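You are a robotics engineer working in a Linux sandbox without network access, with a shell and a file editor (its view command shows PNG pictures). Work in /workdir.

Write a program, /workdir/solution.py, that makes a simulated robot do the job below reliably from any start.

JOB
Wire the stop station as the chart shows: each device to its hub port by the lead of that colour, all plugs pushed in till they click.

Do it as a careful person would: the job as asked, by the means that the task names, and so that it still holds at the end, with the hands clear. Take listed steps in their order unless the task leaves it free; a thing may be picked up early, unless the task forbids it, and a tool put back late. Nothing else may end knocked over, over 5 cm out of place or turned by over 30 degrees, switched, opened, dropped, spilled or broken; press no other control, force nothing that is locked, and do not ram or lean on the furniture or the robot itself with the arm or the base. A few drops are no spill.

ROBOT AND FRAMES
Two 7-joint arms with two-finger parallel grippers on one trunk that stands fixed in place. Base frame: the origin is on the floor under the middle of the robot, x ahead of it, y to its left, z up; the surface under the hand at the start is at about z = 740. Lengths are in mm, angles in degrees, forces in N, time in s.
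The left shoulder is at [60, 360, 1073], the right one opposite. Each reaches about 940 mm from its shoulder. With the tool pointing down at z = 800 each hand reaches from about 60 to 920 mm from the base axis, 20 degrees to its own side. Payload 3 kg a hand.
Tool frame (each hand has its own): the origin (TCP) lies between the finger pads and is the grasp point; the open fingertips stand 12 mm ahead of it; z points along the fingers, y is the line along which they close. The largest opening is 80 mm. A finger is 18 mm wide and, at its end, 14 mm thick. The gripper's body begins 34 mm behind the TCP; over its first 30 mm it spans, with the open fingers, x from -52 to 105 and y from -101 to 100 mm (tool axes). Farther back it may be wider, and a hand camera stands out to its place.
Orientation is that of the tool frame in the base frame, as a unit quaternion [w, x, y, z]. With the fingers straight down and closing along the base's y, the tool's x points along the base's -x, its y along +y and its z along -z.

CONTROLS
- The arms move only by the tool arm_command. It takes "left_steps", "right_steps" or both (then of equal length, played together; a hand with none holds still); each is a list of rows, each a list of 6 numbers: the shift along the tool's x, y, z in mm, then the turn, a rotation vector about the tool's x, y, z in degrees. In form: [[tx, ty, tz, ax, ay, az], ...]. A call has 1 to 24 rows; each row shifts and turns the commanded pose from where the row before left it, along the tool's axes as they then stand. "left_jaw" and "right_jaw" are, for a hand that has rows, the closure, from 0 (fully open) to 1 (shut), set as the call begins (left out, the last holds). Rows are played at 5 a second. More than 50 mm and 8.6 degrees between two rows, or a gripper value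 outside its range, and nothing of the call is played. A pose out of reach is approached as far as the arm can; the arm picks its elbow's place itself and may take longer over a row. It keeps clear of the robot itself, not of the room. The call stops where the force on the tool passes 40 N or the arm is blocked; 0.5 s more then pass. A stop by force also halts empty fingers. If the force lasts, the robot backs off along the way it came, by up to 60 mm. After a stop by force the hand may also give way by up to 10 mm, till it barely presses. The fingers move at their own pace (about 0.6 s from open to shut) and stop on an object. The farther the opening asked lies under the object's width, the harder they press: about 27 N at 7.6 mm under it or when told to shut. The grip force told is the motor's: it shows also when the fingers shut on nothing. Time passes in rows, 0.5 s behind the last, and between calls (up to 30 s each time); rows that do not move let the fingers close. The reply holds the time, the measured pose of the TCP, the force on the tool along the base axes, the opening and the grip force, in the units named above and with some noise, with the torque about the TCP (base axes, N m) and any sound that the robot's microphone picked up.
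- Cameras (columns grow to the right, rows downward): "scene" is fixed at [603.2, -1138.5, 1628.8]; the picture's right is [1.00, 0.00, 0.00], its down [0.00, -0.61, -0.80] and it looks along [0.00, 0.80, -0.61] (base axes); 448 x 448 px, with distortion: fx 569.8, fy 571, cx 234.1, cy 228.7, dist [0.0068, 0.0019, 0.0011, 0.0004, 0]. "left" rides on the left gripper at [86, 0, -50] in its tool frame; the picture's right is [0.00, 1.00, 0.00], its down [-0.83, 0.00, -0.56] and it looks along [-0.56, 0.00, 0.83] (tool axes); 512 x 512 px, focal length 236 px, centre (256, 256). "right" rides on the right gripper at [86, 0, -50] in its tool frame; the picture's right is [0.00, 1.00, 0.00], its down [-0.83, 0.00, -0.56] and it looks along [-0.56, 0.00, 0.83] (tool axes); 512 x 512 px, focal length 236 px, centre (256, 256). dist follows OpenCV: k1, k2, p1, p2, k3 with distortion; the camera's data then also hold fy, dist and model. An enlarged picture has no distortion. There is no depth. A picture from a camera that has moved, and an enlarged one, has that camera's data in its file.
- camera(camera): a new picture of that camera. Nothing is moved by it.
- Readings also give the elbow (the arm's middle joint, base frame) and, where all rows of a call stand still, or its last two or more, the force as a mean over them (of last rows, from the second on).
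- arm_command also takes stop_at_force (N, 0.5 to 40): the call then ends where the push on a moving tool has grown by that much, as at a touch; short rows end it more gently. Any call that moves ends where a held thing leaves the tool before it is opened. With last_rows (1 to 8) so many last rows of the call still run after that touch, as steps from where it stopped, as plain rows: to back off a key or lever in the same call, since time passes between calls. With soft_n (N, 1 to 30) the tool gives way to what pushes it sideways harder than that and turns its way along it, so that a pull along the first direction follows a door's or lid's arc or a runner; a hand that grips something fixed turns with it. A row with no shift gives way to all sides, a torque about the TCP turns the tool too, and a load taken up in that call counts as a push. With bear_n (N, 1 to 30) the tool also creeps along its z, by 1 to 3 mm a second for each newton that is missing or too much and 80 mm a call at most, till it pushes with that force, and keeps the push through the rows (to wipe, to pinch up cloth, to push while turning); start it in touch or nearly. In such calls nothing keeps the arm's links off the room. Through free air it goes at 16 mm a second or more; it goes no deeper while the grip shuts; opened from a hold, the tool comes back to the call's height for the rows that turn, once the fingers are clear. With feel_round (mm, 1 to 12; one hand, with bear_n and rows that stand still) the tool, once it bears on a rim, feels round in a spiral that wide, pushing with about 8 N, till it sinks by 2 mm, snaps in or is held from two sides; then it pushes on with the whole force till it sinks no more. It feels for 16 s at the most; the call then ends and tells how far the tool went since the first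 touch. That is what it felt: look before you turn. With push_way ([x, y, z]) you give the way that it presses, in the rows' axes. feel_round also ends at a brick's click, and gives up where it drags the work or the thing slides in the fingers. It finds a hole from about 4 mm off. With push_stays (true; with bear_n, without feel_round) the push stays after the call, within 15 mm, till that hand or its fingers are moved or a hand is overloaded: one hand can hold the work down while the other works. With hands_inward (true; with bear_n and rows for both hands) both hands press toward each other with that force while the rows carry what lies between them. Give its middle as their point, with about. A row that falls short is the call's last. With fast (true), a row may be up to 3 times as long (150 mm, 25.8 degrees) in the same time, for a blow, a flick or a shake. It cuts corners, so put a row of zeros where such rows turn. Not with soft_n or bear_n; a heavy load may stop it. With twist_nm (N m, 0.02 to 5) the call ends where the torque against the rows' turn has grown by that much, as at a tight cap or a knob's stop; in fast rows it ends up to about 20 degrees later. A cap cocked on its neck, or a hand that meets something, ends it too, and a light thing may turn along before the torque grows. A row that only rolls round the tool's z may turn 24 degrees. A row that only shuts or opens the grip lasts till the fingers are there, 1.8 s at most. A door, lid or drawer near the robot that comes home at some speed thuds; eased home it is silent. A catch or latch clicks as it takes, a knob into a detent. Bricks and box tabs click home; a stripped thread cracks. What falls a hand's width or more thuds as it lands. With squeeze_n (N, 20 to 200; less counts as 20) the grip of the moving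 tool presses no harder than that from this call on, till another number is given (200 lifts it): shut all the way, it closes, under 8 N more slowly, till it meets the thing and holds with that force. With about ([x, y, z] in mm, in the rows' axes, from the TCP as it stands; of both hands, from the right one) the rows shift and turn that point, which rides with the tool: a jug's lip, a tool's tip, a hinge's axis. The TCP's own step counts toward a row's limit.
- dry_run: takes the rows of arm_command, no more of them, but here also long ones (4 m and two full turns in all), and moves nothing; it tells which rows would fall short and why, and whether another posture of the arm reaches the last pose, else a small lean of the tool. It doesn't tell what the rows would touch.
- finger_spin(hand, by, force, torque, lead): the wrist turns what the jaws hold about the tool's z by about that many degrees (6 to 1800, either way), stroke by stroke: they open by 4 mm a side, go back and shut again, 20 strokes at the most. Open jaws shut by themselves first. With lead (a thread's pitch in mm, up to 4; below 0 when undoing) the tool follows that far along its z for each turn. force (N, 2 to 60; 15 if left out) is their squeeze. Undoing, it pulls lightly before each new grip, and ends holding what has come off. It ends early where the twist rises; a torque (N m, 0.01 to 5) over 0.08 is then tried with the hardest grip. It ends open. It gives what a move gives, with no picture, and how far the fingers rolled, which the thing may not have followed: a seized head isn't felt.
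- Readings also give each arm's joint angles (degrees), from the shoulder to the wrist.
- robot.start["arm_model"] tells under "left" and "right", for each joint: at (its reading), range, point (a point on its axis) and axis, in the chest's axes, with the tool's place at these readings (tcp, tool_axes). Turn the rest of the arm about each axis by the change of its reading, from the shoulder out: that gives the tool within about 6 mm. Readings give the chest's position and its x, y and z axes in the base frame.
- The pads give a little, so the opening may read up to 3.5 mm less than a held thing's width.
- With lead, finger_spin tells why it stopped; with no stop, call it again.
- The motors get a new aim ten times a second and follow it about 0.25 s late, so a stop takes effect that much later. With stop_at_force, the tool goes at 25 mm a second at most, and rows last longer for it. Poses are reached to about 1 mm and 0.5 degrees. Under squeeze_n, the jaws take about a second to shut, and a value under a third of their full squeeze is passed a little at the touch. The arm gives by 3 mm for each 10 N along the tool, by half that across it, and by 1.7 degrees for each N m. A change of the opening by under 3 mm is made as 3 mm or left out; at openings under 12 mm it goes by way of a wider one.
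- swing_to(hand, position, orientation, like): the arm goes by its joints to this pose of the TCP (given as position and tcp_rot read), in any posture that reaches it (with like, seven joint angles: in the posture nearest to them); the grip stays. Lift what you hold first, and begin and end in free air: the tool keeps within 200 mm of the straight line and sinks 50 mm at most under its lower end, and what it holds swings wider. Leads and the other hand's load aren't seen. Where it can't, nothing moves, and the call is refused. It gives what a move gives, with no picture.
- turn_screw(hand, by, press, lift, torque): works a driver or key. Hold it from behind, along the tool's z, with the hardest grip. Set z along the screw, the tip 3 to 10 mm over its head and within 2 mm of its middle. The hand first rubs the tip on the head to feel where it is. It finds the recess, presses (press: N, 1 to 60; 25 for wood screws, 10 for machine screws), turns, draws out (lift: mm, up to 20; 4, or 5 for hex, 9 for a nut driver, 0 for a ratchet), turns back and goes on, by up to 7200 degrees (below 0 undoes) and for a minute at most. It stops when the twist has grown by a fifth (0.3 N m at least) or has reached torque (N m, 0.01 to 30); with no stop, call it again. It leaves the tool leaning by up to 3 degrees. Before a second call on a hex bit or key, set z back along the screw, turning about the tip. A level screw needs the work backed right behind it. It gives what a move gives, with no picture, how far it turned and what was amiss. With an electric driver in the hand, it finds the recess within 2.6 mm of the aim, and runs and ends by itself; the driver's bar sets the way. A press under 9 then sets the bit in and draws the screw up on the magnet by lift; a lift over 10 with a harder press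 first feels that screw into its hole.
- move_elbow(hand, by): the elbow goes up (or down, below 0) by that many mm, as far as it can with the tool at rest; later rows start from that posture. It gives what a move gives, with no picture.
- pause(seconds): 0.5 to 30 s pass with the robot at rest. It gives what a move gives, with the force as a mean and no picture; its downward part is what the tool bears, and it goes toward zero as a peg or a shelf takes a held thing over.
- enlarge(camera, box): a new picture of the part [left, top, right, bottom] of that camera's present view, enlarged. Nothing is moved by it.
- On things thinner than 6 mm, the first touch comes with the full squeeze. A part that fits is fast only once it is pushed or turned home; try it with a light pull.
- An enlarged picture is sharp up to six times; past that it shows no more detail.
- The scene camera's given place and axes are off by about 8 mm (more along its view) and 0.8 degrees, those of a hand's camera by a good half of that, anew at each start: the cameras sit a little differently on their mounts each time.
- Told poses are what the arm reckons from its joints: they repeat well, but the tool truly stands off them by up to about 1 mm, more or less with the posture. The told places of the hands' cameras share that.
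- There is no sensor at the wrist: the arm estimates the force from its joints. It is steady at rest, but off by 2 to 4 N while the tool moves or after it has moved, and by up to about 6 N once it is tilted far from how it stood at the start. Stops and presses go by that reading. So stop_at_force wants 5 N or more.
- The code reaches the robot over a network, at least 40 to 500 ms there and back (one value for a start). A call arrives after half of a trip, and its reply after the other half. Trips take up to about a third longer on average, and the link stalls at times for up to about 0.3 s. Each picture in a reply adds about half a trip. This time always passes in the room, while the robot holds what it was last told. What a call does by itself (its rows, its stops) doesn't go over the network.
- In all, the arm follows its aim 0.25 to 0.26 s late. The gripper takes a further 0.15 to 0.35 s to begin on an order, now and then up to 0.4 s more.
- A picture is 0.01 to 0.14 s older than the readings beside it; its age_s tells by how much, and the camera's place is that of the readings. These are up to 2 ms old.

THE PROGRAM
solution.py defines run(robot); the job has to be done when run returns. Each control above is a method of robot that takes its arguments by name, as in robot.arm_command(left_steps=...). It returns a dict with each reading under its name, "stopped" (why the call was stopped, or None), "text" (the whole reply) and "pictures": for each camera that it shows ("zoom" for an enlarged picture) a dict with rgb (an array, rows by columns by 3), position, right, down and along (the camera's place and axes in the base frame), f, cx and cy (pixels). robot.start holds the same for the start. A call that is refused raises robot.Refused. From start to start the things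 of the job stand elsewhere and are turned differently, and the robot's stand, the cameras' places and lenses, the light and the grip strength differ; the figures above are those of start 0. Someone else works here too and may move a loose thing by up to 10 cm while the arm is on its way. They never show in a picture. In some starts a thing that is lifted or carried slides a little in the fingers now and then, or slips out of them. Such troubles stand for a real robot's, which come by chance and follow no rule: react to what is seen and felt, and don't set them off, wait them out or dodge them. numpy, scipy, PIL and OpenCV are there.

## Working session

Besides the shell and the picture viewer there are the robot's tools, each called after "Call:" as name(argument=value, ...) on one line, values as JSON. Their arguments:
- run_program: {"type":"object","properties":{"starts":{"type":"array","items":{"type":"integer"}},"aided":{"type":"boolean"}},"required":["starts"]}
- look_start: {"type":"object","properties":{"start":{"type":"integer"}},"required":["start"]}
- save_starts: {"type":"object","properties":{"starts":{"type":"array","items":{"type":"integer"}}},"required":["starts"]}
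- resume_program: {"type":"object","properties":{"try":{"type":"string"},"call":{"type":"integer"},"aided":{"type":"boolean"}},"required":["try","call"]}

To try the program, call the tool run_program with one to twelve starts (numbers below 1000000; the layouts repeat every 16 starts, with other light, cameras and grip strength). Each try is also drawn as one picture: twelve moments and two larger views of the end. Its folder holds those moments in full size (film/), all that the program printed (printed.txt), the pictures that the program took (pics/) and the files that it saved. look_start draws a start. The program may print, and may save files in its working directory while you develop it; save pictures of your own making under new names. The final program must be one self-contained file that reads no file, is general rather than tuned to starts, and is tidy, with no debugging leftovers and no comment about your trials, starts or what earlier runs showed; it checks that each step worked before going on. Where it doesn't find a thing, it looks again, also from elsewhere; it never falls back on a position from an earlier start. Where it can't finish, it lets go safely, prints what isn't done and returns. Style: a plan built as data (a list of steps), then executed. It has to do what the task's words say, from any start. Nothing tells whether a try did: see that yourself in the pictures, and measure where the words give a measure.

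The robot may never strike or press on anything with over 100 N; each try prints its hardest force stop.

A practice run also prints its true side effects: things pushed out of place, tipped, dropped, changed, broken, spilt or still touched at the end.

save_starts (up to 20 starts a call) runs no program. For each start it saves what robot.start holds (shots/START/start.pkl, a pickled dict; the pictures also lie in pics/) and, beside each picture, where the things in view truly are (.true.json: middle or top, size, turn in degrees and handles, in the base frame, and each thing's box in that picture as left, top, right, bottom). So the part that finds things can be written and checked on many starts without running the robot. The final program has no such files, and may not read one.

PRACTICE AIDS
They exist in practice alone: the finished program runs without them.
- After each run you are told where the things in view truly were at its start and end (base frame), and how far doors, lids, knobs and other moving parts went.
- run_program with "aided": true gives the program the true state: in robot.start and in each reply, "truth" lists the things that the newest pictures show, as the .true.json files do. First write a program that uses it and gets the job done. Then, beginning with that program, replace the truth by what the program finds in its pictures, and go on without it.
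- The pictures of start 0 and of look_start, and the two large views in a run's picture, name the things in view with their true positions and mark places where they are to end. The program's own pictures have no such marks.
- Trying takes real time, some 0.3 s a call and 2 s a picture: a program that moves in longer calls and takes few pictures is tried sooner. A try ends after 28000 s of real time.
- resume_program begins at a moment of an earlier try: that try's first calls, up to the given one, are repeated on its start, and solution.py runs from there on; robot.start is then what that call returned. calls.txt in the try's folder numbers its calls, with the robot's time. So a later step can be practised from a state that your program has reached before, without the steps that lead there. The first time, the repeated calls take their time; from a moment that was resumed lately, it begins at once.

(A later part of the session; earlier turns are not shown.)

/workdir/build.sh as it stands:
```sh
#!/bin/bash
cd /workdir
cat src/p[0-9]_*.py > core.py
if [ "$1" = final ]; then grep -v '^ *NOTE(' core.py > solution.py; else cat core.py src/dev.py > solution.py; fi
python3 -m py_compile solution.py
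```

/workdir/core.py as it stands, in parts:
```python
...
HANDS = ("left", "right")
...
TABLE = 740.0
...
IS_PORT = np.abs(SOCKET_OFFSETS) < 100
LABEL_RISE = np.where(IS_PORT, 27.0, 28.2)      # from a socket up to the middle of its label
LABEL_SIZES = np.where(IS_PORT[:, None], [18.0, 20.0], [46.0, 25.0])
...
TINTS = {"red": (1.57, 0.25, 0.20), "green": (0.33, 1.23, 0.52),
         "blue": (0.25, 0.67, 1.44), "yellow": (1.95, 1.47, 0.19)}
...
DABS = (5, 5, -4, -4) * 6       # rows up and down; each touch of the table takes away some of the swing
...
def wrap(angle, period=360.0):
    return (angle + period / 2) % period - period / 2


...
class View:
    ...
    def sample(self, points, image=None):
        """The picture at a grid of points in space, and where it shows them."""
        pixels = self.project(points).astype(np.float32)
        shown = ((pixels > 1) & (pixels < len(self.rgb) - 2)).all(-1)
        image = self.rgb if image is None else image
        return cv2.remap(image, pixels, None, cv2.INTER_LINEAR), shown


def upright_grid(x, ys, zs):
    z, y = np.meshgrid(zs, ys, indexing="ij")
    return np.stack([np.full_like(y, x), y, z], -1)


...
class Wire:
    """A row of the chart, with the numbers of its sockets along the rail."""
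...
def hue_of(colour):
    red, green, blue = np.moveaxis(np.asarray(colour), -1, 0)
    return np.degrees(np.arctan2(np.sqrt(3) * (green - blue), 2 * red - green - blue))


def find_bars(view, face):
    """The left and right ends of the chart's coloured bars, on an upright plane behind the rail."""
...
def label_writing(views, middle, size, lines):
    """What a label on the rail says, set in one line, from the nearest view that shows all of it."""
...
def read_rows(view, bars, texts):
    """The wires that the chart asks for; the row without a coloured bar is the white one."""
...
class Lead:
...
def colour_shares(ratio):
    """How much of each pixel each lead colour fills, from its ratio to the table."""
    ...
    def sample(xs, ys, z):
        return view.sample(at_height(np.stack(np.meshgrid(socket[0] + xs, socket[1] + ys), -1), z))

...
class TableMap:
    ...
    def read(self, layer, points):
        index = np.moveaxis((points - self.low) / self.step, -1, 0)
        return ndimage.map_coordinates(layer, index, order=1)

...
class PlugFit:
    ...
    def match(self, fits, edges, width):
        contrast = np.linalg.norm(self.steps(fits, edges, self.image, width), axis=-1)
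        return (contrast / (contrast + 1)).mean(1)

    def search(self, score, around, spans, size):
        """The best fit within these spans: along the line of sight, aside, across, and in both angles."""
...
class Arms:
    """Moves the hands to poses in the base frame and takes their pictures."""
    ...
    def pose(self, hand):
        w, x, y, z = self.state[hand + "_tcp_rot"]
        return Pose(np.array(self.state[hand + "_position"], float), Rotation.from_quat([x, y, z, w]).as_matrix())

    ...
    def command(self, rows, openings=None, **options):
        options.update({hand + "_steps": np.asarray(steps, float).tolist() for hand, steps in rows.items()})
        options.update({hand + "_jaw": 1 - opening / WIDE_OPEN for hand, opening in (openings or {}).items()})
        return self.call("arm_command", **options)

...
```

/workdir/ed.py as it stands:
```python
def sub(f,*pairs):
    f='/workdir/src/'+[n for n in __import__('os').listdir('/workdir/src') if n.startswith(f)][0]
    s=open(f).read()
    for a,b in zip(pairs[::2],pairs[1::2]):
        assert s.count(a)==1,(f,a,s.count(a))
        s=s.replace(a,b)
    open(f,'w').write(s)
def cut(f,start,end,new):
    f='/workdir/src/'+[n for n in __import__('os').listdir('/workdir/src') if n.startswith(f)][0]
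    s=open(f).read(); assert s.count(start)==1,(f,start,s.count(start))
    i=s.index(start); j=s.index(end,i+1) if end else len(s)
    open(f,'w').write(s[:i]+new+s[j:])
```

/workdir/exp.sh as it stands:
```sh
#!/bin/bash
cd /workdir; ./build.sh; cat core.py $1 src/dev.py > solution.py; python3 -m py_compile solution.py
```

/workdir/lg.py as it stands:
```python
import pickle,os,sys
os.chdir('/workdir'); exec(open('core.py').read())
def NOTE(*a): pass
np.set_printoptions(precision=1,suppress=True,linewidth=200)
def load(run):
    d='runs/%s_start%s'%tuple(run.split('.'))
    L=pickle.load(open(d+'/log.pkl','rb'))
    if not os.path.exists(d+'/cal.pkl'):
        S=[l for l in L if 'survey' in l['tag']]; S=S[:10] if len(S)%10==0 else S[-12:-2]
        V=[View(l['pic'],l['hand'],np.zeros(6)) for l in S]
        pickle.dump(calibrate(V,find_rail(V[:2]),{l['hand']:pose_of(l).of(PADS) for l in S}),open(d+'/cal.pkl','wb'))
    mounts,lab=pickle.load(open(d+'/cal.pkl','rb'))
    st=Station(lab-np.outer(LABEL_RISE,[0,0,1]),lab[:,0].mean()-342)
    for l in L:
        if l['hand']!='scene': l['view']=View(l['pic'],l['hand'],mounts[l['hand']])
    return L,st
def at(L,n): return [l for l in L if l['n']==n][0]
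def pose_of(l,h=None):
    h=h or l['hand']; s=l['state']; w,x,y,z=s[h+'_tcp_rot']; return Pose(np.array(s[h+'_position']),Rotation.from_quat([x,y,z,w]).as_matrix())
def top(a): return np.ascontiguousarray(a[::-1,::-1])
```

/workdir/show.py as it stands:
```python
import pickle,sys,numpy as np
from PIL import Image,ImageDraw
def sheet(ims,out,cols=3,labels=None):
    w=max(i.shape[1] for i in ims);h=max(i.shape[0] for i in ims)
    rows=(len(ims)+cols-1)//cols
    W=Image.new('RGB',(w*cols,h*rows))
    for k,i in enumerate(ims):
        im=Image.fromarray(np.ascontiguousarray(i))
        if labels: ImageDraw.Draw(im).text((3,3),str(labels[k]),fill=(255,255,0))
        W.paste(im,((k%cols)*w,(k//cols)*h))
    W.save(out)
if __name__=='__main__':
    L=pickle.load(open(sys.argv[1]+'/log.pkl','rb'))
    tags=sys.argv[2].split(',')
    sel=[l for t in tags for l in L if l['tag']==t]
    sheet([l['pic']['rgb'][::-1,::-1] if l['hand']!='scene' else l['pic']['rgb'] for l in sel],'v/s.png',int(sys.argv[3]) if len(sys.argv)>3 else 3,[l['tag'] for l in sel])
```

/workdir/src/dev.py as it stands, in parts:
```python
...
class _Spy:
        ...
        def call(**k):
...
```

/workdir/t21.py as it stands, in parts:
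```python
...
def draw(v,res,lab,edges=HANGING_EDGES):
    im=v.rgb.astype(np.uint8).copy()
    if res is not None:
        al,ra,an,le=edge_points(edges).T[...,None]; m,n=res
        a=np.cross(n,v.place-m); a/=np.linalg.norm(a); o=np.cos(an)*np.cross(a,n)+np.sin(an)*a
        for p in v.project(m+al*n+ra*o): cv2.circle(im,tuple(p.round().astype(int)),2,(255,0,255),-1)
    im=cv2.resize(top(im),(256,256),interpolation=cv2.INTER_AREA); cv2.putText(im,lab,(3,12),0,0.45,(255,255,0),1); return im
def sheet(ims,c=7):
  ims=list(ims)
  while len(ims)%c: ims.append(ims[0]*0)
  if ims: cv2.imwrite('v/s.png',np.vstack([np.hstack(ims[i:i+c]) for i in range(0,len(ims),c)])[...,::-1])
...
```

```bash
cd /workdir && cat > t29.py <<'E'
import sys,glob,re
for d in sorted(glob.glob('runs/%s_start*'%sys.argv[1])):
    way='';out='';n=0;mode=''
    print(d)
    for l in open(d+'/trace.txt'):
        m=re.match(r'(\d+) ',l)
        if m: n=m.group(1)
        if 'WAY' in l: w=l.split(); mode='C'+w[7] if w[3]=='cord' else 'T'
        if 'HANG' in l:
            m=re.search(r'HANG (\w+) (\w+) \[(.*?)\] (\d+) \[(.*?)\] \[(.*?)\]',l)
            v=' '.join('%.0f'%float(x) for x in m.group(3).split())
            if not out: out='%s %s %s %s [%s] t%s'%(n,mode,m.group(1)[0],m.group(2)[0],v,m.group(4)); mode='p'
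            else: out+=' -> [%s]'%v
        if l.startswith('  # ') and l[4]!=' ' and out: print('  ',out,'OFF' if 'TROUBLE' in l else '',end=';'); out=''
    print()
E
python3 t29.py 029
```

```text
runs/029_start40
   47 T l b [1 45 8] t10 -> [-16 -70 -3] OFF;   64 p l b [3 -29 6] t2 -> [6 38 -3] OFF;   81 p l b [-21 3 3] t7 -> [0 10 0] ;   125 C120 l r [19 -2 8] t3 -> [11 -3 1] ;   144 p r r [28 -20 -2] t3 -> [0 0 0] ;   190 T l w [-3 8 -2] t4 -> [0 0 0] ;   236 C-90 r y [-9 -2 20] t4 -> [-1 4 0] ;   255 p l y [32 15 4] t6 -> [0 0 0] ;   302 T r g [-3 9 -1] t3 -> [0 0 0] ;
runs/029_start41
   47 T l y [-1 -9 1] t4 -> [0 0 0] ;   101 p r y [-7 -10 6] t11 -> [0 0 0] ;   155 p r y [-13 -6 5] t8 -> [0 0 0] ;   209 p r y [12 -10 6] t10 -> [0 0 0] ;   282 C120 l r [35 -2 8] t4 -> [-8 3 -1] ;   301 p r r [2 -32 1] t5 -> [0 0 0] ;   348 T r g [19 -32 1] t10 -> [-43 9 2] OFF;   365 p r g [-7 -3 -5] t4 -> [0 0 0] ;   413 C-80 r w [-25 0 14] t7 -> [14 -3 -2] OFF;   430 p r w [-10 0 12] t3 -> [0 0 0] ;   449 p l w [8 34 4] t8 -> [0 0 0] ;   500 T r y [2 -24 8] t11 -> [0 0 0] ;   554 p r y [-10 -28 1] t11 -> [0 0 0] ;   608 p r y [-28 -14 -1] t12 -> [0 0 0] ;   662 p r y [22 -23 -1] t13 -> [0 0 0] ;   735 C30 l b [9 -7 8] t3 -> [0 0 0] ;   754 p r b [14 -20 5] t10 -> [0 0 0] ;   799 C90 r y [19 -6 17] t13 -> [0 0 0] ;   818 p l y [34 27 8] t25 -> [0 0 0] ;   872 p r y [-22 -20 18] t39 -> [-15 32 4] OFF;   889 p r y [-25 6 18] t39 -> [-3 -1 0] ;
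runs/029_start42
   47 T l b [-1 18 8] t4 -> [0 0 0] ;   92 C120 l w [24 -3 11] t3 -> [0 0 1] ;   111 p r w [31 -18 -8] t5 -> [0 0 0] ;   165 p l w [-22 3 23] t36 -> [-9 -17 2] OFF;   182 p l w [-16 -14 23] t36 -> [0 0 0] ;   229 T r y [-4 -8 -2] t3 -> [0 0 0] ;   249 p r y [-9 -6 -6] t3 -> [0 0 0] ;   295 C-90 r g [-6 6 22] t4 -> [-1 -9 0] ;   314 p l g [35 2 -7] t6 -> [0 0 0] ;   361 T l r [-4 11 2] t4 -> [0 0 0] ;
runs/029_start43
   47 T r b [-29 -24 8] t5 -> [28 16 -4] OFF;   64 p r b [-8 -4 3] t4 -> [0 0 0] ;   111 C120 l r [31 0 6] t3 -> [0 1 0] ;   130 p r r [52 -15 -33] t11 -> [0 1 0] ;   154 p l r [-23 2 8] t27 -> [0 0 0] ;   175 p l r [-7 19 -9] t19 -> [0 0 0] ;   227 T r w [-3 9 -1] t4 -> [0 0 0] ;   274 C-90 l y [-7 1 21] t3 -> [0 0 0] ;   293 p r y [26 -14 6] t6 -> [0 0 0] ;   340 T r g [-4 -10 -1] t3 -> [0 0 0] ;
runs/029_start44

runs/029_start45
   47 C30 l r [3 5 13] t3 -> [1 0 -1] ;   66 p r r [25 -10 3] t10 -> [0 0 0] ;   111 C70 r b [9 8 19] t4 -> [1 -14 0] OFF;   128 p r b [10 2 20] t4 -> [0 0 0] ;   147 p l b [3 28 4] t9 -> [0 0 0] ;   208 T r w [-5 -7 0] t3 -> [0 0 0] ;   255 C-90 r y [-11 5 19] t4 -> [5 -5 -1] ;   274 p l y [26 15 1] t6 -> [0 0 0] ;   321 T r g [0 -10 -1] t4 -> [0 0 0] ;
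runs/029_start46
   47 T r b [-9 31 5] t4 -> [7 -33 -1] OFF;   64 p r b [-36 -9 7] t6 -> [23 -5 -3] OFF;   81 p r b [-31 20 6] t6 -> [13 -25 -3] OFF;   98 p r b [9 -23 4] t6 -> [-10 4 0] OFF;   135 C120 l r [31 -1 7] t3 -> [1 2 0] ;   154 p r r [3 -32 -1] t5 -> [0 -1 1] ;   210 T r b [-11 -1 12] t15 -> [1 0 0] ;   267 C-90 r w [-8 3 28] t12 -> [-1 -2 0] ;   286 p l w [41 6 -5] t2 -> [0 0 0] ;   305 p r w [-11 -4 17] t36 -> [1 0 0] ;   331 p r w [-12 -6 8] t9 -> [3 6 0] ;   390 p l w [-8 3 2] t17 -> [-1 2 0] ;   463 T l w [-9 2 6] t14 -> [0 0 0] ;
runs/029_start47
   47 T r b [16 26 4] t6 -> [-16 -38 0] OFF;   64 p r b [-9 -5 3] t4 -> [0 0 0] ;   109 C120 l w [24 0 12] t3 -> [-1 0 -1] ;   128 p r w [30 -20 -6] t4 -> [0 0 0] ;   179 C30 r g [-12 23 3] t4 -> [13 -5 -1] OFF;   196 p r g [7 9 1] t3 -> [0 -1 0] ;   215 p l g [9 29 -2] t9 -> [0 0 0] ;   267 C-90 l y [-4 -2 29] t3 -> [0 0 0] ;   286 p r y [29 -17 2] t5 -> [0 0 0] ;   333 C30 l r [9 5 10] t3 -> [0 0 0] ;   352 p r r [27 -12 -2] t10 -> [0 0 0] ;
```

```bash
cd /workdir && grep -n -A22 -m1 "# hoist" runs/029_start46/trace.txt | cut -c1-140; cat sh.py; python3 - <<'E'
exec(open('lg.py').read())
exec(open('t21.py').read().split("if __name__")[0].split('\n',1)[1])
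ims=[]
for r,ns in (('029.46',(47,64,81,98)),('029.40',(47,64,190)),('029.43',(47,64)),('029.47',(47,179)),('029.41',(348,413,872))):
    L,st=load(r)
    for n in ns:
        l=at(L,n); ims.append(draw(l['view'],l['hang']['fit'],'%s %d'%(r,n)))
sheet(ims)
E
```

```text
72:  # hoist
73-36 t 52.4 l [641.8, 13.9, 1167.6] F [0.4, 1.0, -0.6] w 13.9  held [11.6 -0.3 -8.6] tilt 90  
74-37 t 53.6 l [641.9, 14.0, 1198.9] F [0.0, -0.2, -0.1] w 13.9  held [11.5 -0.4 -7.9] tilt 90  
75-38 t 55.3 l [645.6, -0.7, 1248.6] F [0.0, 0.9, 0.9] w 13.9  held [11.4 -0.3 -8.6] tilt 90  
76-  # catch_plug
77-39 t 59.1 r [649.8, -119.7, 883.7] F [-2.3, -2.1, -3.3] w 79.9   
78-40 t 62.1 l [646.7, 0.1, 1113.5] F [0.4, 0.9, 1.6] w 13.9  held [11.3 -0.1 -8.5] tilt 90  
79-41 t 67.5 l [645.7, -0.5, 1124.8] F [0.4, 1.7, 0.0] w 13.9  held [12.3 -0.5 -7.8] tilt 90  
80-42 t 72.9 l [646.2, -0.2, 1136.5] F [0.4, 0.0, 0.0] w 13.9  held [11.8 -0.8 -8.5] tilt 90  
81-43 t 78.3 l [645.6, -0.7, 1147.8] F [0.1, -0.9, 0.2] w 13.9  held [11.4 -0.3 -7.8] tilt 90  
82-44 t 83.7 l [645.4, -0.7, 1159.3] F [-0.6, 0.6, 0.8] w 13.9  held [11.6 -0.3 -8.3] tilt 90  
83-45 t 87.3 l [644.8, 0.0, 1249.1] F [-0.8, 0.5, 0.5] w 13.9  held [12.2 -0.  -8.1] tilt 90  
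84-46 t 89.0 r [610.5, -54.6, 884.1] F [-1.6, -0.6, -3.1] w 79.9   
85-47 enlarge right
86-  #  HANG right blue [-9.1 31.   5. ] 4 [  -0.1    2.5 -100. ] [49.3]
87-48 t 92.0 r [574.4, 23.9, 888.4] F [-0.7, -1.1, -4.1] w 79.9   
88-49 enlarge right
89-  #  HANG right blue [  7. -33.  -1.] 5 [-11.6  11.6 -98.6] [46.3]
90-50 camera left
91-51 camera right
92-  # TROUBLE catch_plug the hanging plug is off 
93-  # keep_one_hold
94-52 t 93.5 r [574.6, 23.6, 888.5] F [-0.7, -1.1, -4.1] w 79.9   
import pickle,sys,numpy as np
from show import sheet
ims=[];labs=[]
cols=4
for a in sys.argv[1:]:
    if a.startswith('c='): cols=int(a[2:]); continue
    run,ns=a.split(':')
    L=pickle.load(open('runs/%s_start%s/log.pkl'%tuple(run.split('.')),'rb'))
    for n in ns.split(','):
        sel=[l for l in L if str(l['n'])==n] if n.isdigit() else ([L[int(n)]] if n[0]=='-' else [l for l in L if n in l['tag']])
        for l in sel:
            ims.append(l['pic']['rgb'][::-1,::-1] if l['hand']!='scene' else l['pic']['rgb']); labs.append(run+' '+l['tag']+' '+l['hand'])
sheet(ims,'v/s.png',cols,labs)
```

View /workdir/v/s.png

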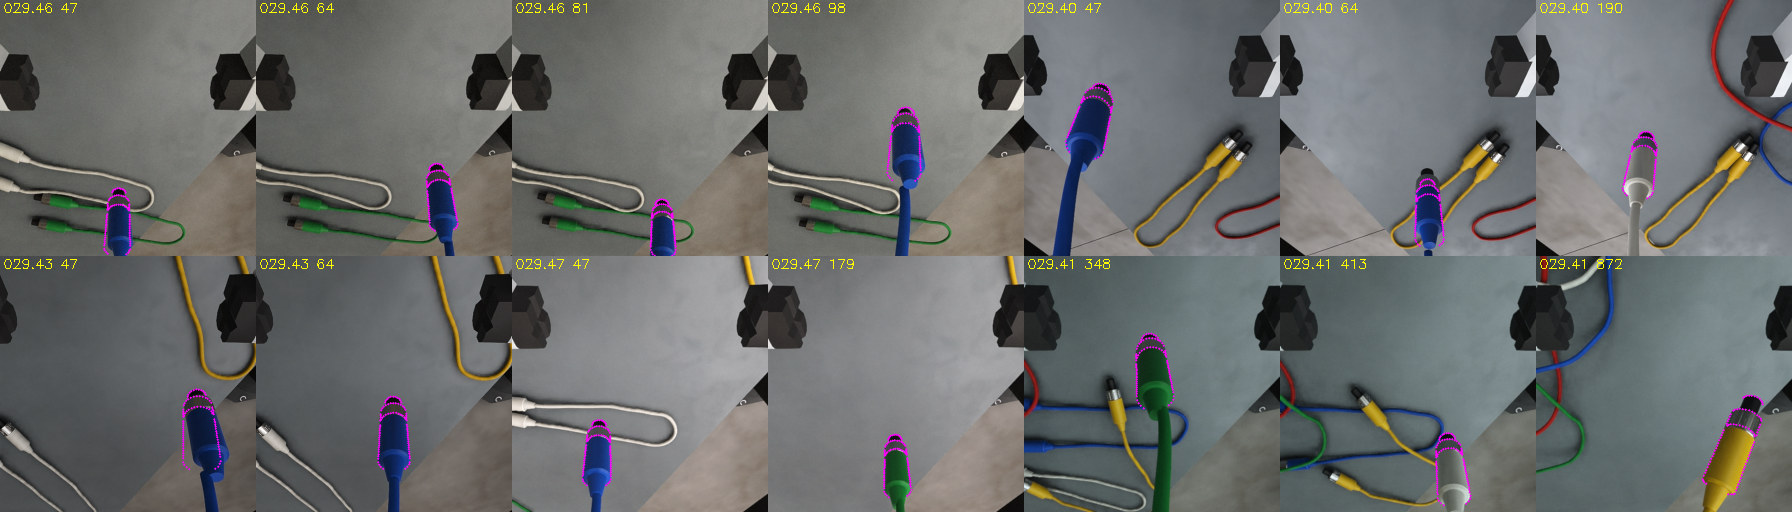

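```bash
cd /workdir && cat > e30.py <<'E'
def run(robot):
    arms = Arms.__new__(Arms); arms.robot, arms.state = robot, robot.start
    def low(tag):
        ps = [t for t in arms.state.get("truth") or [] if t["name"] == "blue plug"]
        t = min(ps, key=lambda t: t["centre"][2])
        print(tag, arms.state["t"], "hand z %.1f" % arms.pose("left").place[2], t["centre"], t["tilt"], t["yaw"])
    def rows(zs):
        arms.command({"left": np.outer(zs, [*arms.pose("left").axes[2], 0, 0, 0])})
    low("start")
    for i in range(4):
        rows(DABS); low("dab")
    for i in range(4):
        rows([0]); low("rest")
    for i in range(12):
        rows([2]); low("up")
    for i in range(4):
        rows([0]); low("rest")
E
./exp.sh e30.py
```

```text
(no output)
```

Call:
resume_program(try="029_start46", call=40, aided=true)

```text
start 46: the program ran to its end; ended at 100 s after 24 calls; force stops 0; side effects: ss blue lead a is still touched; picture: runs/030_start46/film.png
truly, at the start (base frame, mm): yellow lead middle [504.0, -206.0, 743.0]; yellow plug middle [616.0, -161.0, 747.0], turned -81.0 degrees; yellow plug middle [625.0, -213.0, 747.0], turned -81.0 degrees; green lead middle [474.0, 165.0, 743.0]; green plug middle [583.0, 217.0, 747.0], turned -77.0 degrees; green plug middle [595.0, 166.0, 747.0], turned -77.0 degrees; red lead middle [661.0, -498.0, 743.0]; red plug middle [762.0, -431.0, 747.0], turned -69.0 degrees; red plug middle [780.0, -480.0, 747.0], turned -69.0 degrees; blue lead middle [562.0, 8.0, 743.0]; blue plug middle [683.0, 7.0, 747.0], turned -103.0 degrees; blue plug middle [671.0, -43.0, 747.0], turned -103.0 degrees; white lead middle [560.0, 125.0, 743.0]; white plug middle [674.0, 172.0, 747.0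], turned -89.0 degrees; white plug middle [675.0, 120.0, 747.0], turned -89.0 degrees
truly, at the end (base frame, mm): yellow lead middle [506.0, -210.0, 743.0]; yellow plug middle [620.0, -194.0, 747.0], turned -94.0 degrees; yellow plug middle [625.0, -213.0, 747.0], turned -81.0 degrees; green lead middle [474.0, 165.0, 743.0]; green plug middle [583.0, 217.0, 747.0], turned -77.0 degrees; green plug middle [595.0, 166.0, 747.0], turned -77.0 degrees; red lead middle [661.0, -498.0, 743.0]; red plug middle [762.0, -431.0, 747.0], turned -69.0 degrees; red plug middle [780.0, -480.0, 747.0], turned -69.0 degrees; blue lead middle [574.0, -1.0, 1020.0]; blue plug middle [657.0, 0.0, 1175.0], turned -90.0 degrees; blue plug middle [557.0, -33.0, 817.0], turned 102.0 degrees; white lead middle [560.0, 125.0, 743.0]; white plug middle [674.0, 172.0, 747.0], turned -89.0 degrees; white plug middle [675.0, 120.0, 747.0], turned -89.0 degrees; wiring chart middle [1056.0, -201.0, 873.0], turned -85.0 degrees
start 62.1 hand z 1113.6 [565.0, -12.0, 769.0] 15 118.0
dab 67.5 hand z 1124.5 [580.0, 1.0, 770.0] 5 112.0
dab 72.9 hand z 1135.9 [548.0, 50.0, 772.0] 7 91.0
dab 78.3 hand z 1147.9 [543.0, 10.0, 781.0] 3 96.0
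dab 83.7 hand z 1159.2 [543.0, -43.0, 797.0] 8 102.0
rest 84.5 hand z 1159.4 [603.0, 8.0, 789.0] 7 99.0
rest 85.3 hand z 1159.4 [563.0, -13.0, 791.0] 3 100.0
rest 86.1 hand z 1159.4 [583.0, -18.0, 790.0] 5 101.0
rest 86.9 hand z 1159.4 [583.0, 10.0, 789.0] 4 99.0
up 87.7 hand z 1161.3 [566.0, -38.0, 796.0] 7 103.0
up 88.5 hand z 1163.4 [598.0, 28.0, 793.0] 8 99.0
up 89.3 hand z 1165.3 [557.0, -51.0, 803.0] 9 104.0
up 90.2 hand z 1167.3 [600.0, 31.0, 797.0] 8 98.0
up 91.0 hand z 1169.2 [559.0, -48.0, 806.0] 8 105.0
up 91.8 hand z 1171.1 [594.0, 23.0, 801.0] 6 98.0
up 92.6 hand z 1173.0 [568.0, -37.0, 807.0] 7 104.0
up 93.4 hand z 1175.6 [582.0, 9.0, 805.0] 4 99.0
up 94.2 hand z 1177.6 [582.0, -20.0, 808.0] 5 103.0
up 95.0 hand z 1179.3 [568.0, -7.0, 810.0] 2 99.0
up 95.8 hand z 1181.1 [593.0, -6.0, 810.0] 6 102.0
up 96.6 hand z 1183.0 [559.0, -19.0, 815.0] 4 100.0
rest 97.4 hand z 1183.0 [600.0, 3.0, 812.0] 7 101.0
rest 98.2 hand z 1183.0 [554.0, -27.0, 817.0] 5 101.0
rest 99.0 hand z 1183.0 [601.0, 9.0, 812.0] 7 100.0
rest 99.8 hand z 1183.0 [555.0, -30.0, 817.0] 6 101.0
```

```bash
cd /workdir && cat > e31.py <<'E'
def run(robot):
    arms = Arms.__new__(Arms); arms.robot, arms.state = robot, robot.start
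    hand = max(HANDS, key=lambda h: arms.pose(h).place[2])
    z0 = arms.pose(hand).place[2]; z = [0.0]
    name = min([t for t in arms.state["truth"] if "plug" in t["name"]], key=lambda t: np.linalg.norm(t["centre"] - arms.pose(hand).place))["name"]
    def low():
        return np.array(min([t for t in arms.state["truth"] if t["name"] == name], key=lambda t: t["centre"][2])["centre"])
    def rows(zs, way=2):
        for i in range(0, len(zs), 24):
            arms.command({hand: np.outer(zs[i:i + 24], [*arms.pose(hand).axes[way], 0, 0, 0])})
        z[0] += sum(zs) * (way == 2)
    def goto(h, pace=12):
        n = int(abs(h - z[0]) / pace) + 1; rows([(h - z[0]) / n] * n)
    def amp():
        P = []
        for k in (1, 2, 1, 3, 1, 2):
            rows([0] * k); P.append(low())
        P = np.array(P)[:, :2]; return np.linalg.norm(P - P.mean(0), axis=1).max()
    methods = {
        "saw1.2": [4, 4, 3, -3, -3, -3] * 20,
        "ramp1.5": [0.33] * 120,
        "shortflight": [5, 4, -4, -3, 0, 0] * 20,
        "small": [2.5, 2.5, -1.8, -1.8] * 30,
        "saw1.0": [5, 5, -3, -3, -2.3] * 24,
        "ramp5": [1.0] * 48,
    }
    for key, zs in methods.items():
        res = []
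        for rep in range(2):
            rows([15, 15, 0, -15, -15], rep)
            goto(-130); rows(zs); goto(-30, 8); res.append(amp())
        print(key, np.round(res))
    for i in range(3):
        arms.call("pause", seconds=8); print("wait", arms.state["t"], amp().round())
E
./exp.sh e31.py
```

```text
(no output)
```

Call:
resume_program(try="029_start46", call=39, aided=true)

```text
start 46: the program ran to its end; ended at 537 s after 183 calls; force stops 0; side effects: ss blue lead a is still touched; picture: runs/031_start46/film.png
truly, at the start (base frame, mm): yellow lead middle [504.0, -206.0, 743.0]; yellow plug middle [616.0, -161.0, 747.0], turned -81.0 degrees; yellow plug middle [625.0, -213.0, 747.0], turned -81.0 degrees; green lead middle [474.0, 165.0, 743.0]; green plug middle [583.0, 217.0, 747.0], turned -77.0 degrees; green plug middle [595.0, 166.0, 747.0], turned -77.0 degrees; red lead middle [661.0, -498.0, 743.0]; red plug middle [762.0, -431.0, 747.0], turned -69.0 degrees; red plug middle [780.0, -480.0, 747.0], turned -69.0 degrees; blue lead middle [562.0, 8.0, 743.0]; blue plug middle [683.0, 7.0, 747.0], turned -103.0 degrees; blue plug middle [671.0, -43.0, 747.0], turned -103.0 degrees; white lead middle [560.0, 125.0, 743.0]; white plug middle [674.0, 172.0, 747.0], turned -89.0 degrees; white plug middle [675.0, 120.0, 747.0], turned -89.0 degrees
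truly, at the end (base frame, mm): yellow lead middle [506.0, -210.0, 743.0]; yellow plug middle [620.0, -194.0, 747.0], turned -94.0 degrees; yellow plug middle [625.0, -213.0, 747.0], turned -81.0 degrees; green lead middle [474.0, 165.0, 743.0]; green plug middle [583.0, 217.0, 747.0], turned -77.0 degrees; green plug middle [595.0, 166.0, 747.0], turned -77.0 degrees; red lead middle [661.0, -498.0, 743.0]; red plug middle [762.0, -431.0, 747.0], turned -69.0 degrees; red plug middle [780.0, -480.0, 747.0], turned -69.0 degrees; blue lead middle [592.0, 6.0, 1058.0]; blue plug middle [662.0, 0.0, 1220.0], turned -90.0 degrees; blue plug middle [587.0, -11.0, 851.0], turned 99.0 degrees; white lead middle [560.0, 125.0, 743.0]; white plug middle [674.0, 172.0, 747.0], turned -89.0 degrees; white plug middle [675.0, 120.0, 747.0], turned -89.0 degrees; wiring chart middle [1056.0, -201.0, 873.0], turned -85.0 degrees
saw1.2 [31. 40.]
ramp1.5 [0. 0.]
shortflight [0. 0.]
small [1. 0.]
saw1.0 [0. 0.]
ramp5 [0. 0.]
wait 502.6 0.0
wait 516.8 0.0
wait 531.1 0.0
```

```bash
cd /workdir; python3 sh.py c=3 029.44:24,25,27,28,30,31; sed -n 40,62p src/p2_chart.py
```

```text
                ends = middle + np.outer(np.percentile((points - middle) @ way, [0.5, 99.5]), way)
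                candidates[-1].append(ends[np.argsort(-ends[:, 1])])
    bars = min(product(*candidates), key=lambda bars: np.ptp(bars, axis=0).sum(), default=None)
    if bars is None or np.ptp(bars, axis=0)[:, 1].max() > 70:
        raise Trouble("the chart is not seen")
    return dict(zip(TINTS, bars))


def chart_box(view, bars):
    """The part of a picture that shows the chart's rows."""
    left, right = view.project(np.mean(list(bars.values()), axis=0))
    half = min(1.4 * np.linalg.norm(right - left), len(view.rgb) / 2)
    middle = np.clip(0.72 * left + 0.28 * right, half, len(view.rgb) - half)
    return [int(edge) for edge in (*(middle - half), *(middle + half))]


def label_writing(views, middle, size, lines):
    """What a label on the rail says, set in one line, from the nearest view that shows all of it."""
    across, down = (np.arange(half, -half, -0.25) for half in size / 2 - 0.8)
    grid = upright_grid(middle[0], middle[1] + across, middle[2] + down)
    whole = [view for view in views if view.clear_of_fingers(grid).all() and view.sample(grid)[1].all()]
    if not whole:
        raise Trouble("a label is not seen")
```

View /workdir/v/s.png

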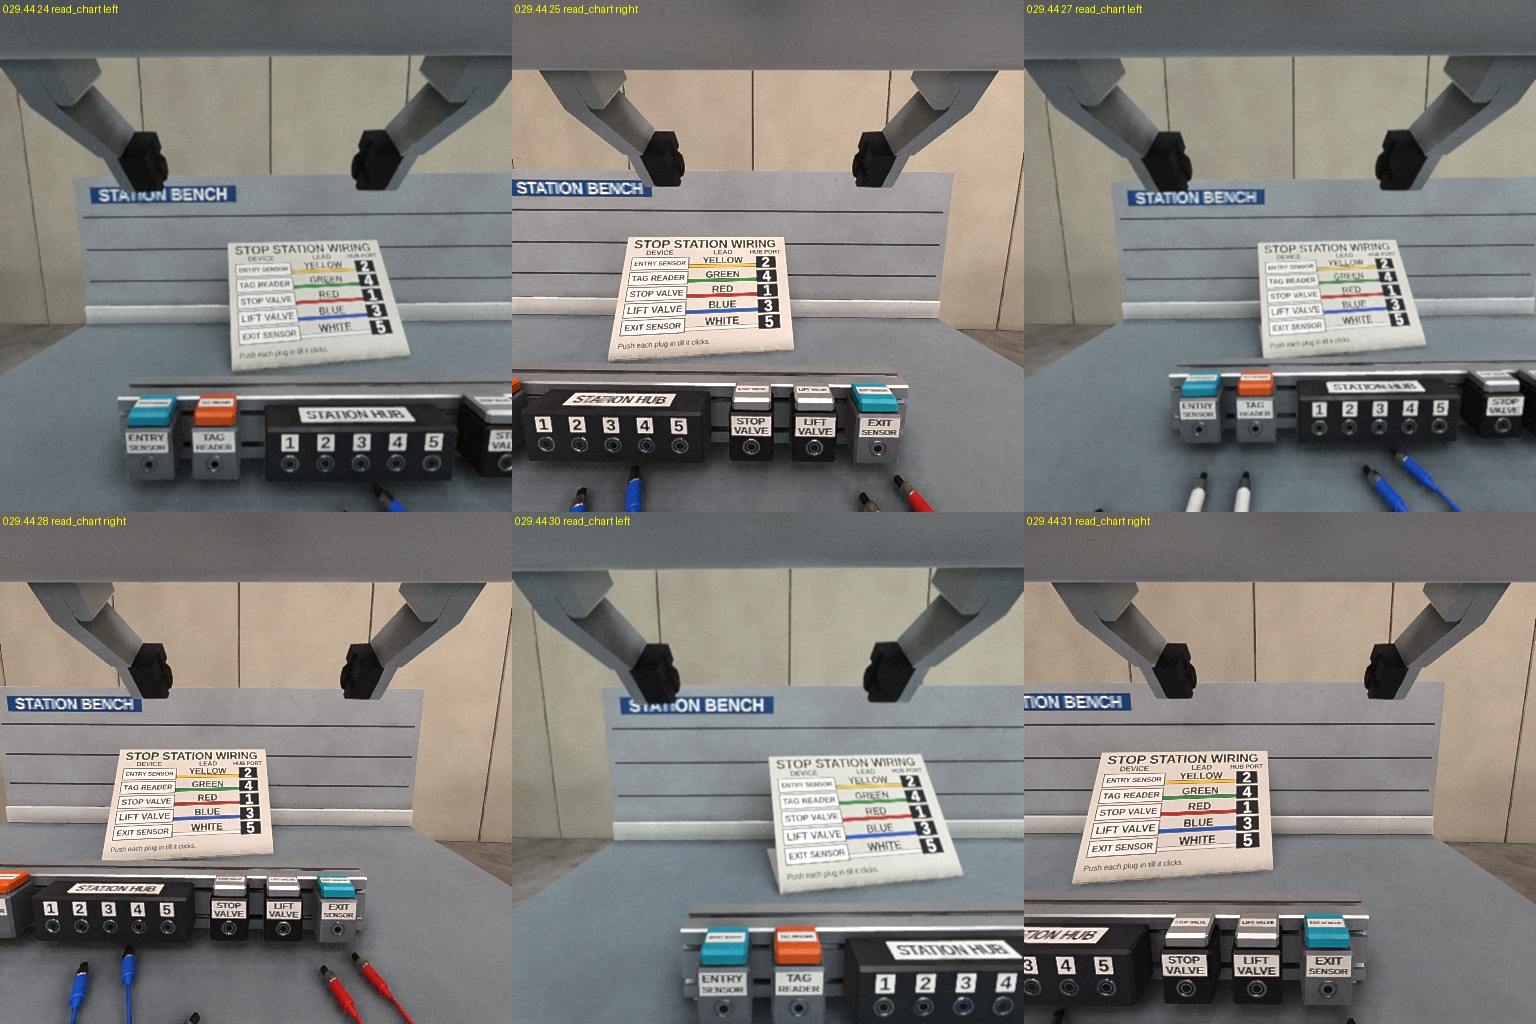

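```bash
cd /workdir && python3 - <<'E'
s=open('e31.py').read()
s=s[:s.index('    methods = {')]+'''    def kick(rep):
        rows([30, 30, 0, 0, -30, -30], rep % 2)
    for key, zs in {"ramp5": [1.0] * 48, "ramp2.5": [0.5] * 96}.items():
        res = []
        for rep in range(3 if key == "ramp5" else 2):
            if res or key != "ramp5": kick(rep)
            goto(-130); rows(zs); goto(-30, 8); res.append(amp())
        print(key, np.round(res))
    kick(1)
    for i in range(9):
        print("wait", arms.state["t"], amp().round())
'''
open('e32.py','w').write(s)
E
./exp.sh e32.py
```

```text
(no output)
```

Call:
resume_program(try="029_start40", call=39, aided=true)

```text
start 40: the program ran to its end; ended at 244 s after 113 calls; force stops 0; side effects: ss blue lead b is still touched; picture: runs/032_start40/film.png
truly, at the start (base frame, mm): yellow lead middle [467.0, -164.0, 743.0]; yellow plug middle [550.0, -77.0, 747.0], turned -56.0 degrees; yellow plug middle [579.0, -120.0, 747.0], turned -56.0 degrees; green lead middle [449.0, 373.0, 743.0]; green plug middle [559.0, 323.0, 747.0], turned -127.0 degrees; green plug middle [528.0, 282.0, 747.0], turned -127.0 degrees; red lead middle [594.0, -237.0, 743.0]; red plug middle [711.0, -209.0, 747.0], turned -89.0 degrees; red plug middle [712.0, -261.0, 747.0], turned -89.0 degrees; blue lead middle [534.0, 31.0, 743.0]; blue plug middle [614.0, 121.0, 747.0], turned -55.0 degrees; blue plug middle [644.0, 78.0, 747.0], turned -54.0 degrees; white lead middle [495.0, 182.0, 743.0]; white plug middle [604.0, 234.0, 747.0], turned -77.0 degrees; white plug middle [616.0, 183.0, 747.0], turned -77.0 degrees
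truly, at the end (base frame, mm): yellow lead middle [473.0, -167.0, 743.0]; yellow plug middle [575.0, -103.0, 747.0], turned -67.0 degrees; yellow plug middle [579.0, -120.0, 747.0], turned -56.0 degrees; green lead middle [449.0, 373.0, 743.0]; green plug middle [559.0, 323.0, 747.0], turned -127.0 degrees; green plug middle [528.0, 282.0, 747.0], turned -127.0 degrees; red lead middle [594.0, -237.0, 743.0]; red plug middle [711.0, -209.0, 747.0], turned -89.0 degrees; red plug middle [712.0, -261.0, 747.0], turned -89.0 degrees; blue lead middle [534.0, -9.0, 1055.0]; blue plug middle [530.0, 9.0, 851.0], turned 81.0 degrees; blue plug middle [607.0, 1.0, 1214.0], turned -90.0 degrees; white lead middle [495.0, 183.0, 743.0]; white plug middle [604.0, 234.0, 747.0], turned -77.0 degrees; white plug middle [615.0, 187.0, 747.0], turned -75.0 degrees
ramp5 [37. 53. 49.]
ramp2.5 [35. 15.]
wait 194.6 80.0
wait 200.1 41.0
wait 205.7 25.0
wait 211.2 21.0
wait 216.7 0.0
wait 222.2 0.0
wait 227.8 0.0
wait 233.3 0.0
wait 238.8 0.0
```

```bash
cd /workdir; cat > t30.py <<'E'
exec(open('lg.py').read())
L,st=load('029.44')
ims=[]
for n in (24,25,27,28):
    view=at(L,n)['view']; face=st.face
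    grid = upright_grid(face + 220, np.arange(520, -520, -0.7), TABLE + np.arange(330, 0, -0.7))
    rgb, shown = view.sample(grid)
    rgb = cv2.GaussianBlur(rgb, (0, 0), 1.0)
    vivid = shown & (np.ptp(rgb, axis=-1) > 0.45 * rgb.max(-1)) & (rgb.max(-1) > 50)
    ims.append(np.hstack([rgb,rgb*vivid[...,None]])[:, np.r_[500:1150,1986:2636]][80:400])
cv2.imwrite('v/s.png',np.vstack(ims)[...,::-1])
E
python3 t30.py; sed -n 63,120p src/p2_chart.py
```

```text
    paper = min(whole, key=lambda view: np.linalg.norm(view.place - middle)).sample(grid)[0].mean(-1)
    dark, light = np.percentile(paper, [4, 80])
    ink = np.clip((light - paper) / max(light - dark, 1), 0, 1)
    third = len(ink) // 3
    words = []
    for line in np.split(ink, [third + ink[third:-third].sum(1).argmin()] if lines == 2 else []):
        rows, columns = np.nonzero(line[1:-1, 4:-4] > 0.5)
        if len(rows) < 100:
            raise Trouble("a label cannot be read")
        word = line[rows.min() + 1:rows.max() + 2, columns.min() + 4:columns.max() + 5]
        words += [cv2.resize(word, (32 * word.shape[1] // len(word), 32)), np.zeros((32, 13))]
    return np.hstack(words[:-1]).astype(np.float32)


def same_writing(cells, texts, among, widths, heights):
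    """For each cell with light writing, the number of the label that says the same."""
    def likeness(cell, text):
        cell = cv2.GaussianBlur(cell, (0, 0), 1.2)
        patterns = (np.pad(cv2.resize(text, None, fx=width * cell.shape[1] / text.shape[1],
                                      fy=height * len(cell) / len(text), interpolation=cv2.INTER_AREA), 2)
                    for width, height in product(np.linspace(*widths, 13), np.linspace(*heights, 5)))
        return max(cv2.matchTemplate(cell, pattern, cv2.TM_CCOEFF_NORMED).max() for pattern in patterns)

    numbers = np.flatnonzero(among)
    scores = np.array([[likeness(cell, texts[number]) for number in numbers] for cell in cells])
    rows, columns = optimize.linear_sum_assignment(-scores)
    NOTE((100 * scores[rows, columns]).round(), (100 * np.sort(scores)[:, -2]).round())
    if (scores[rows, columns] < np.maximum(scores.max(1) - 0.03, 0.5)).any():
        raise Trouble("the chart cannot be read")
    return numbers[columns].tolist()


def read_rows(view, bars, texts):
    """The wires that the chart asks for; the row without a coloured bar is the white one."""
    coloured = sorted(bars, key=lambda colour: -bars[colour][:, 2].mean())
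    pixels = view.project(np.concatenate([bars[colour] for colour in coloured]))
    grey = view.rgb.mean(-1)

    def cells(mapping, box):
        spots = np.stack(np.meshgrid(np.arange(*box[:2], 0.003), np.arange(*box[2:], 0.012)), -1)
        return [cv2.remap(grey, cv2.perspectiveTransform(spots + [0, row], mapping).astype(np.float32), None,
                          cv2.INTER_LINEAR) for row in range(len(COLOURS))]

    layouts = []
    for white in range(len(COLOURS)):
        ends = np.array([[end, row] for row in range(len(COLOURS)) if row != white for end in (0, 1)], float)
        mapping, _ = cv2.findHomography(ends, pixels)
        misfit = np.abs(cv2.perspectiveTransform(ends[None], mapping) - pixels).max()
        layouts.append((max(map(np.median, cells(mapping, DIGIT_BOX))) + 10 * misfit, white, mapping))
    _, white, mapping = min(layouts)
    NOTE([(round(float(a)), b) for a, b, c in layouts])
    devices = same_writing([-cell for cell in cells(mapping, NAME_BOX)], texts, ~IS_PORT, (0.76, 0.94), (0.35, 0.6))
    ports = same_writing(cells(mapping, DIGIT_BOX), texts, IS_PORT, (0.35, 0.6), (0.6, 0.76))
    return [Wire(*row) for row in zip(coloured[:white] + ["white"] + coloured[white:], devices, ports)][ WARN:0@3.358] global loadsave.cpp:1063 imwrite_ Unsupported depth image for selected encoder is fallbacked to CV_8U.
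```

View /workdir/v/s.png

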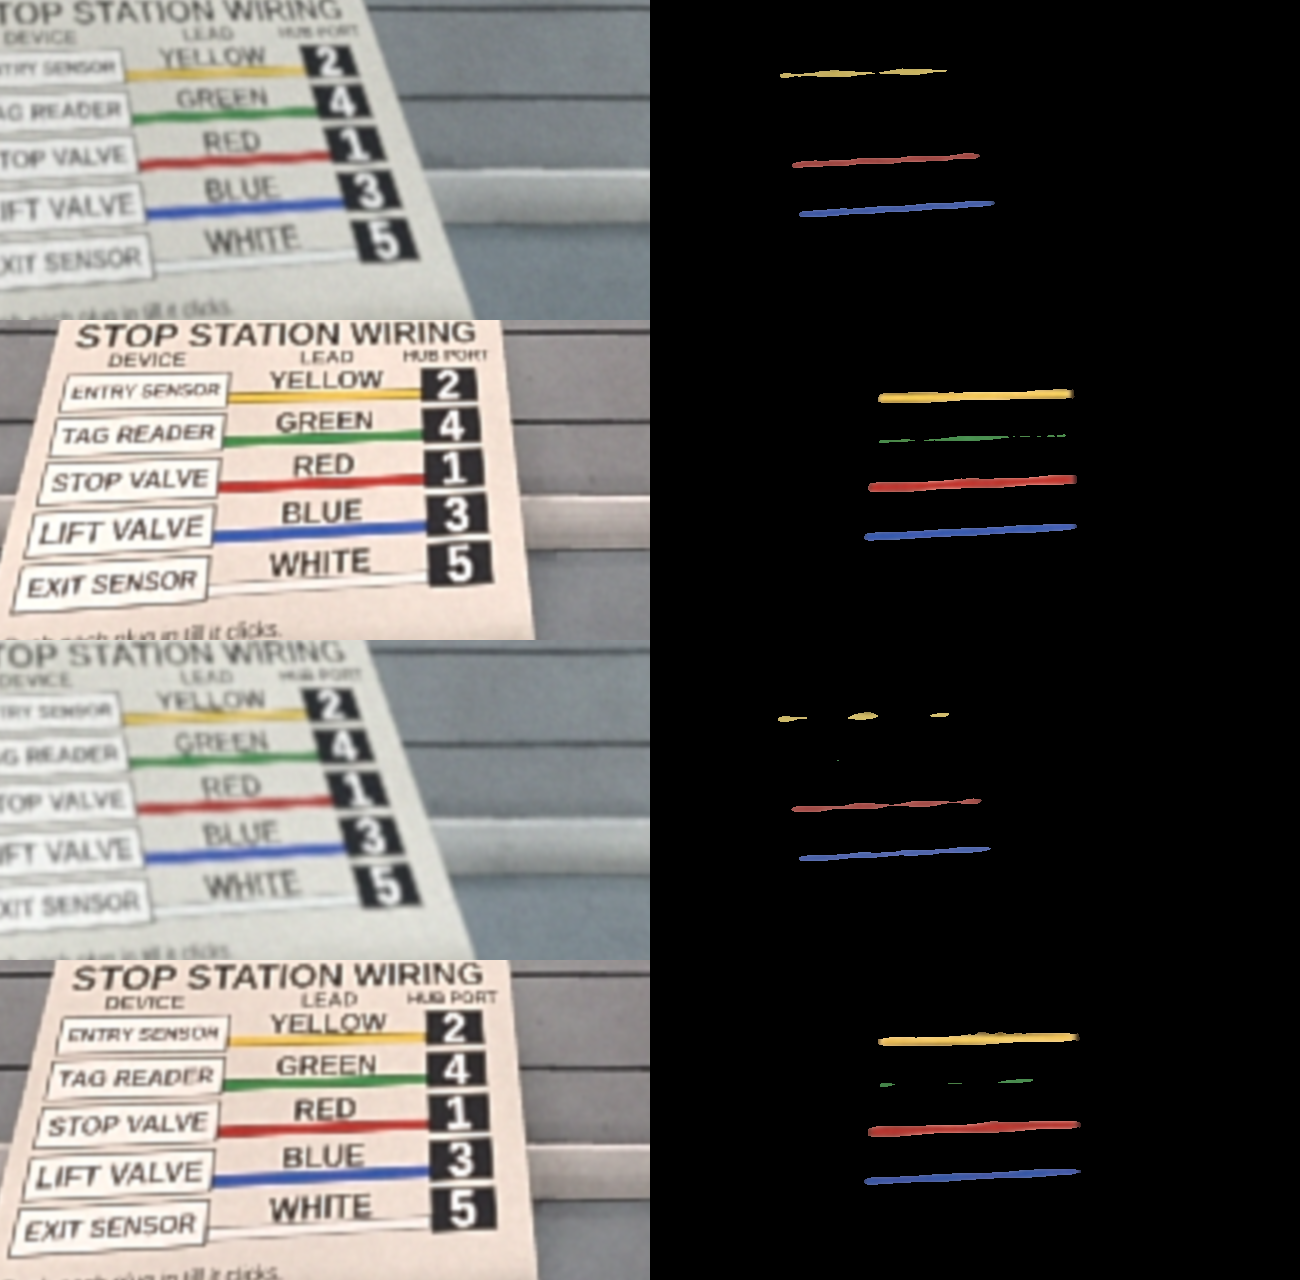

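```bash
cd /workdir && python3 - <<'E'
from ed import *
sub('p2','''    rgb = cv2.GaussianBlur(rgb, (0, 0), 1.0)
    vivid = shown & (np.ptp(rgb, axis=-1) > 0.45 * rgb.max(-1)) & (rgb.max(-1) > 50)
    candidates = []
    for tint in TINTS.values():
        parts, _ = ndimage.label(vivid & (np.abs(wrap(hue_of(rgb) - hue_of(tint))) < 25))
        candidates.append([])
''','''    ratio = cv2.GaussianBlur((rgb + 2) / (np.median(view.rgb, axis=(0, 1)) + 2), (0, 0), 1.0)
    vividness, hue = shown * (ratio.max(-1) > 0.4) * np.ptp(ratio, axis=-1) / ratio.max(-1), hue_of(ratio)
    candidates = {colour: [] for colour in TINTS}
    for colour, level in product(TINTS, (0.45, 0.33, 0.22)):
        parts, _ = ndimage.label((vividness > level) & (np.abs(wrap(hue - hue_of(TINTS[colour]))) < 25))
''','candidates[-1].append(ends','candidates[colour].append(ends','product(*candidates)','product(*candidates.values())')
E
./build.sh; cat > t31.py <<'E'
exec(open('lg.py').read())
import glob,time
last=[]
def NOTE(*a): last.append(a)
want=[Wire("yellow", 0, 3), Wire("green", 1, 5), Wire("red", 7, 2), Wire("blue", 8, 4), Wire("white", 9, 6)]
for r in sys.argv[1:]:
    L,st=load(r); out=[]
    V=[l['view'] for l in L if 'survey' in l['tag']][:10]
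    texts=[label_writing(V,*x) for x in zip(st.sockets+np.outer(LABEL_RISE,[0,0,1]),LABEL_SIZES,2-IS_PORT)]
    for l in [l for l in L if 'read_chart' in l['tag']][:8]:
        try:
            b=find_bars(l['view'],st.face)
            if l['box']:
                last.clear(); w=read_rows(l['view'],b,texts); out.append(('OK' if w==want else 'WRONG')+'(%d,%d)'%((last[1][0]-last[1][1]).min(),(last[2][0]-last[2][1]).min()))
            else: out.append('%.0f'%np.ptp(list(b.values()),axis=0)[:,1].max())
        except Trouble as e: out.append(str(e))
    print(r,*out)
E
python3 t31.py 029.4{0,1,2,3,4,5,6,7} 021.3{2,3,4,6,7,8,9} 027.1 027.5 020.0 019.3 019.6
cat > t32.py <<'E'
exec(open('t21.py').read().split("if __name__")[0])
for r in sys.argv[1:]:
    L,st=load(r)
    for l in L:
        h=l.get('hang')
        if h and h['colour']=='white' and h['spread']>20:
            view=l['view']; ratio = cv2.GaussianBlur((view.rgb + 2) / (np.median(view.rgb, axis=(0,1)) + 2), (0, 0), 1.5)
            share = np.clip(colour_shares(ratio)['white'] / 0.25, 0, 1); black=np.clip((0.7-ratio.max(-1))/0.4,0,1)
            ims.append(draw(view,None,'%s %d'%(r,l['n']))); ims.append(cv2.resize(top((255*np.dstack([share,share,black])).astype(np.uint8)),(256,256)))
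sheet(ims[:32],8)
E
python3 t32.py 029.4{0,1,2,3,5,6,7}
```

```text
029.40 24 15 OK(19,17) OK(23,15)
029.41 15 43 OK(23,18) OK(23,19)
029.42 41 16 OK(22,18) OK(22,17)
029.43 43 17 OK(20,16) OK(24,16)
029.44 23 8 20 9 31 17 OK(13,11) 32
029.45 20 28 OK(23,20) OK(22,19)
029.46 51 16 OK(28,20) OK(30,22)
029.47 43 14 OK(20,13) OK(19,13)
021.32 25 14 OK(24,16) OK(21,14)
021.33 44 16 OK(26,16) OK(27,16)
021.34 18 48 OK(21,8) OK(14,7)
021.36 9 42 OK(22,15) OK(23,15)
021.37 50 17 OK(23,12) OK(25,14)
021.38 42 13 OK(22,3) 41 11 51 11 OK(20,3)
021.39 30 8 28 the chart is not seen 38 15 OK(26,18) OK(23,19)
027.1
027.5
020.0
019.3
019.6
```

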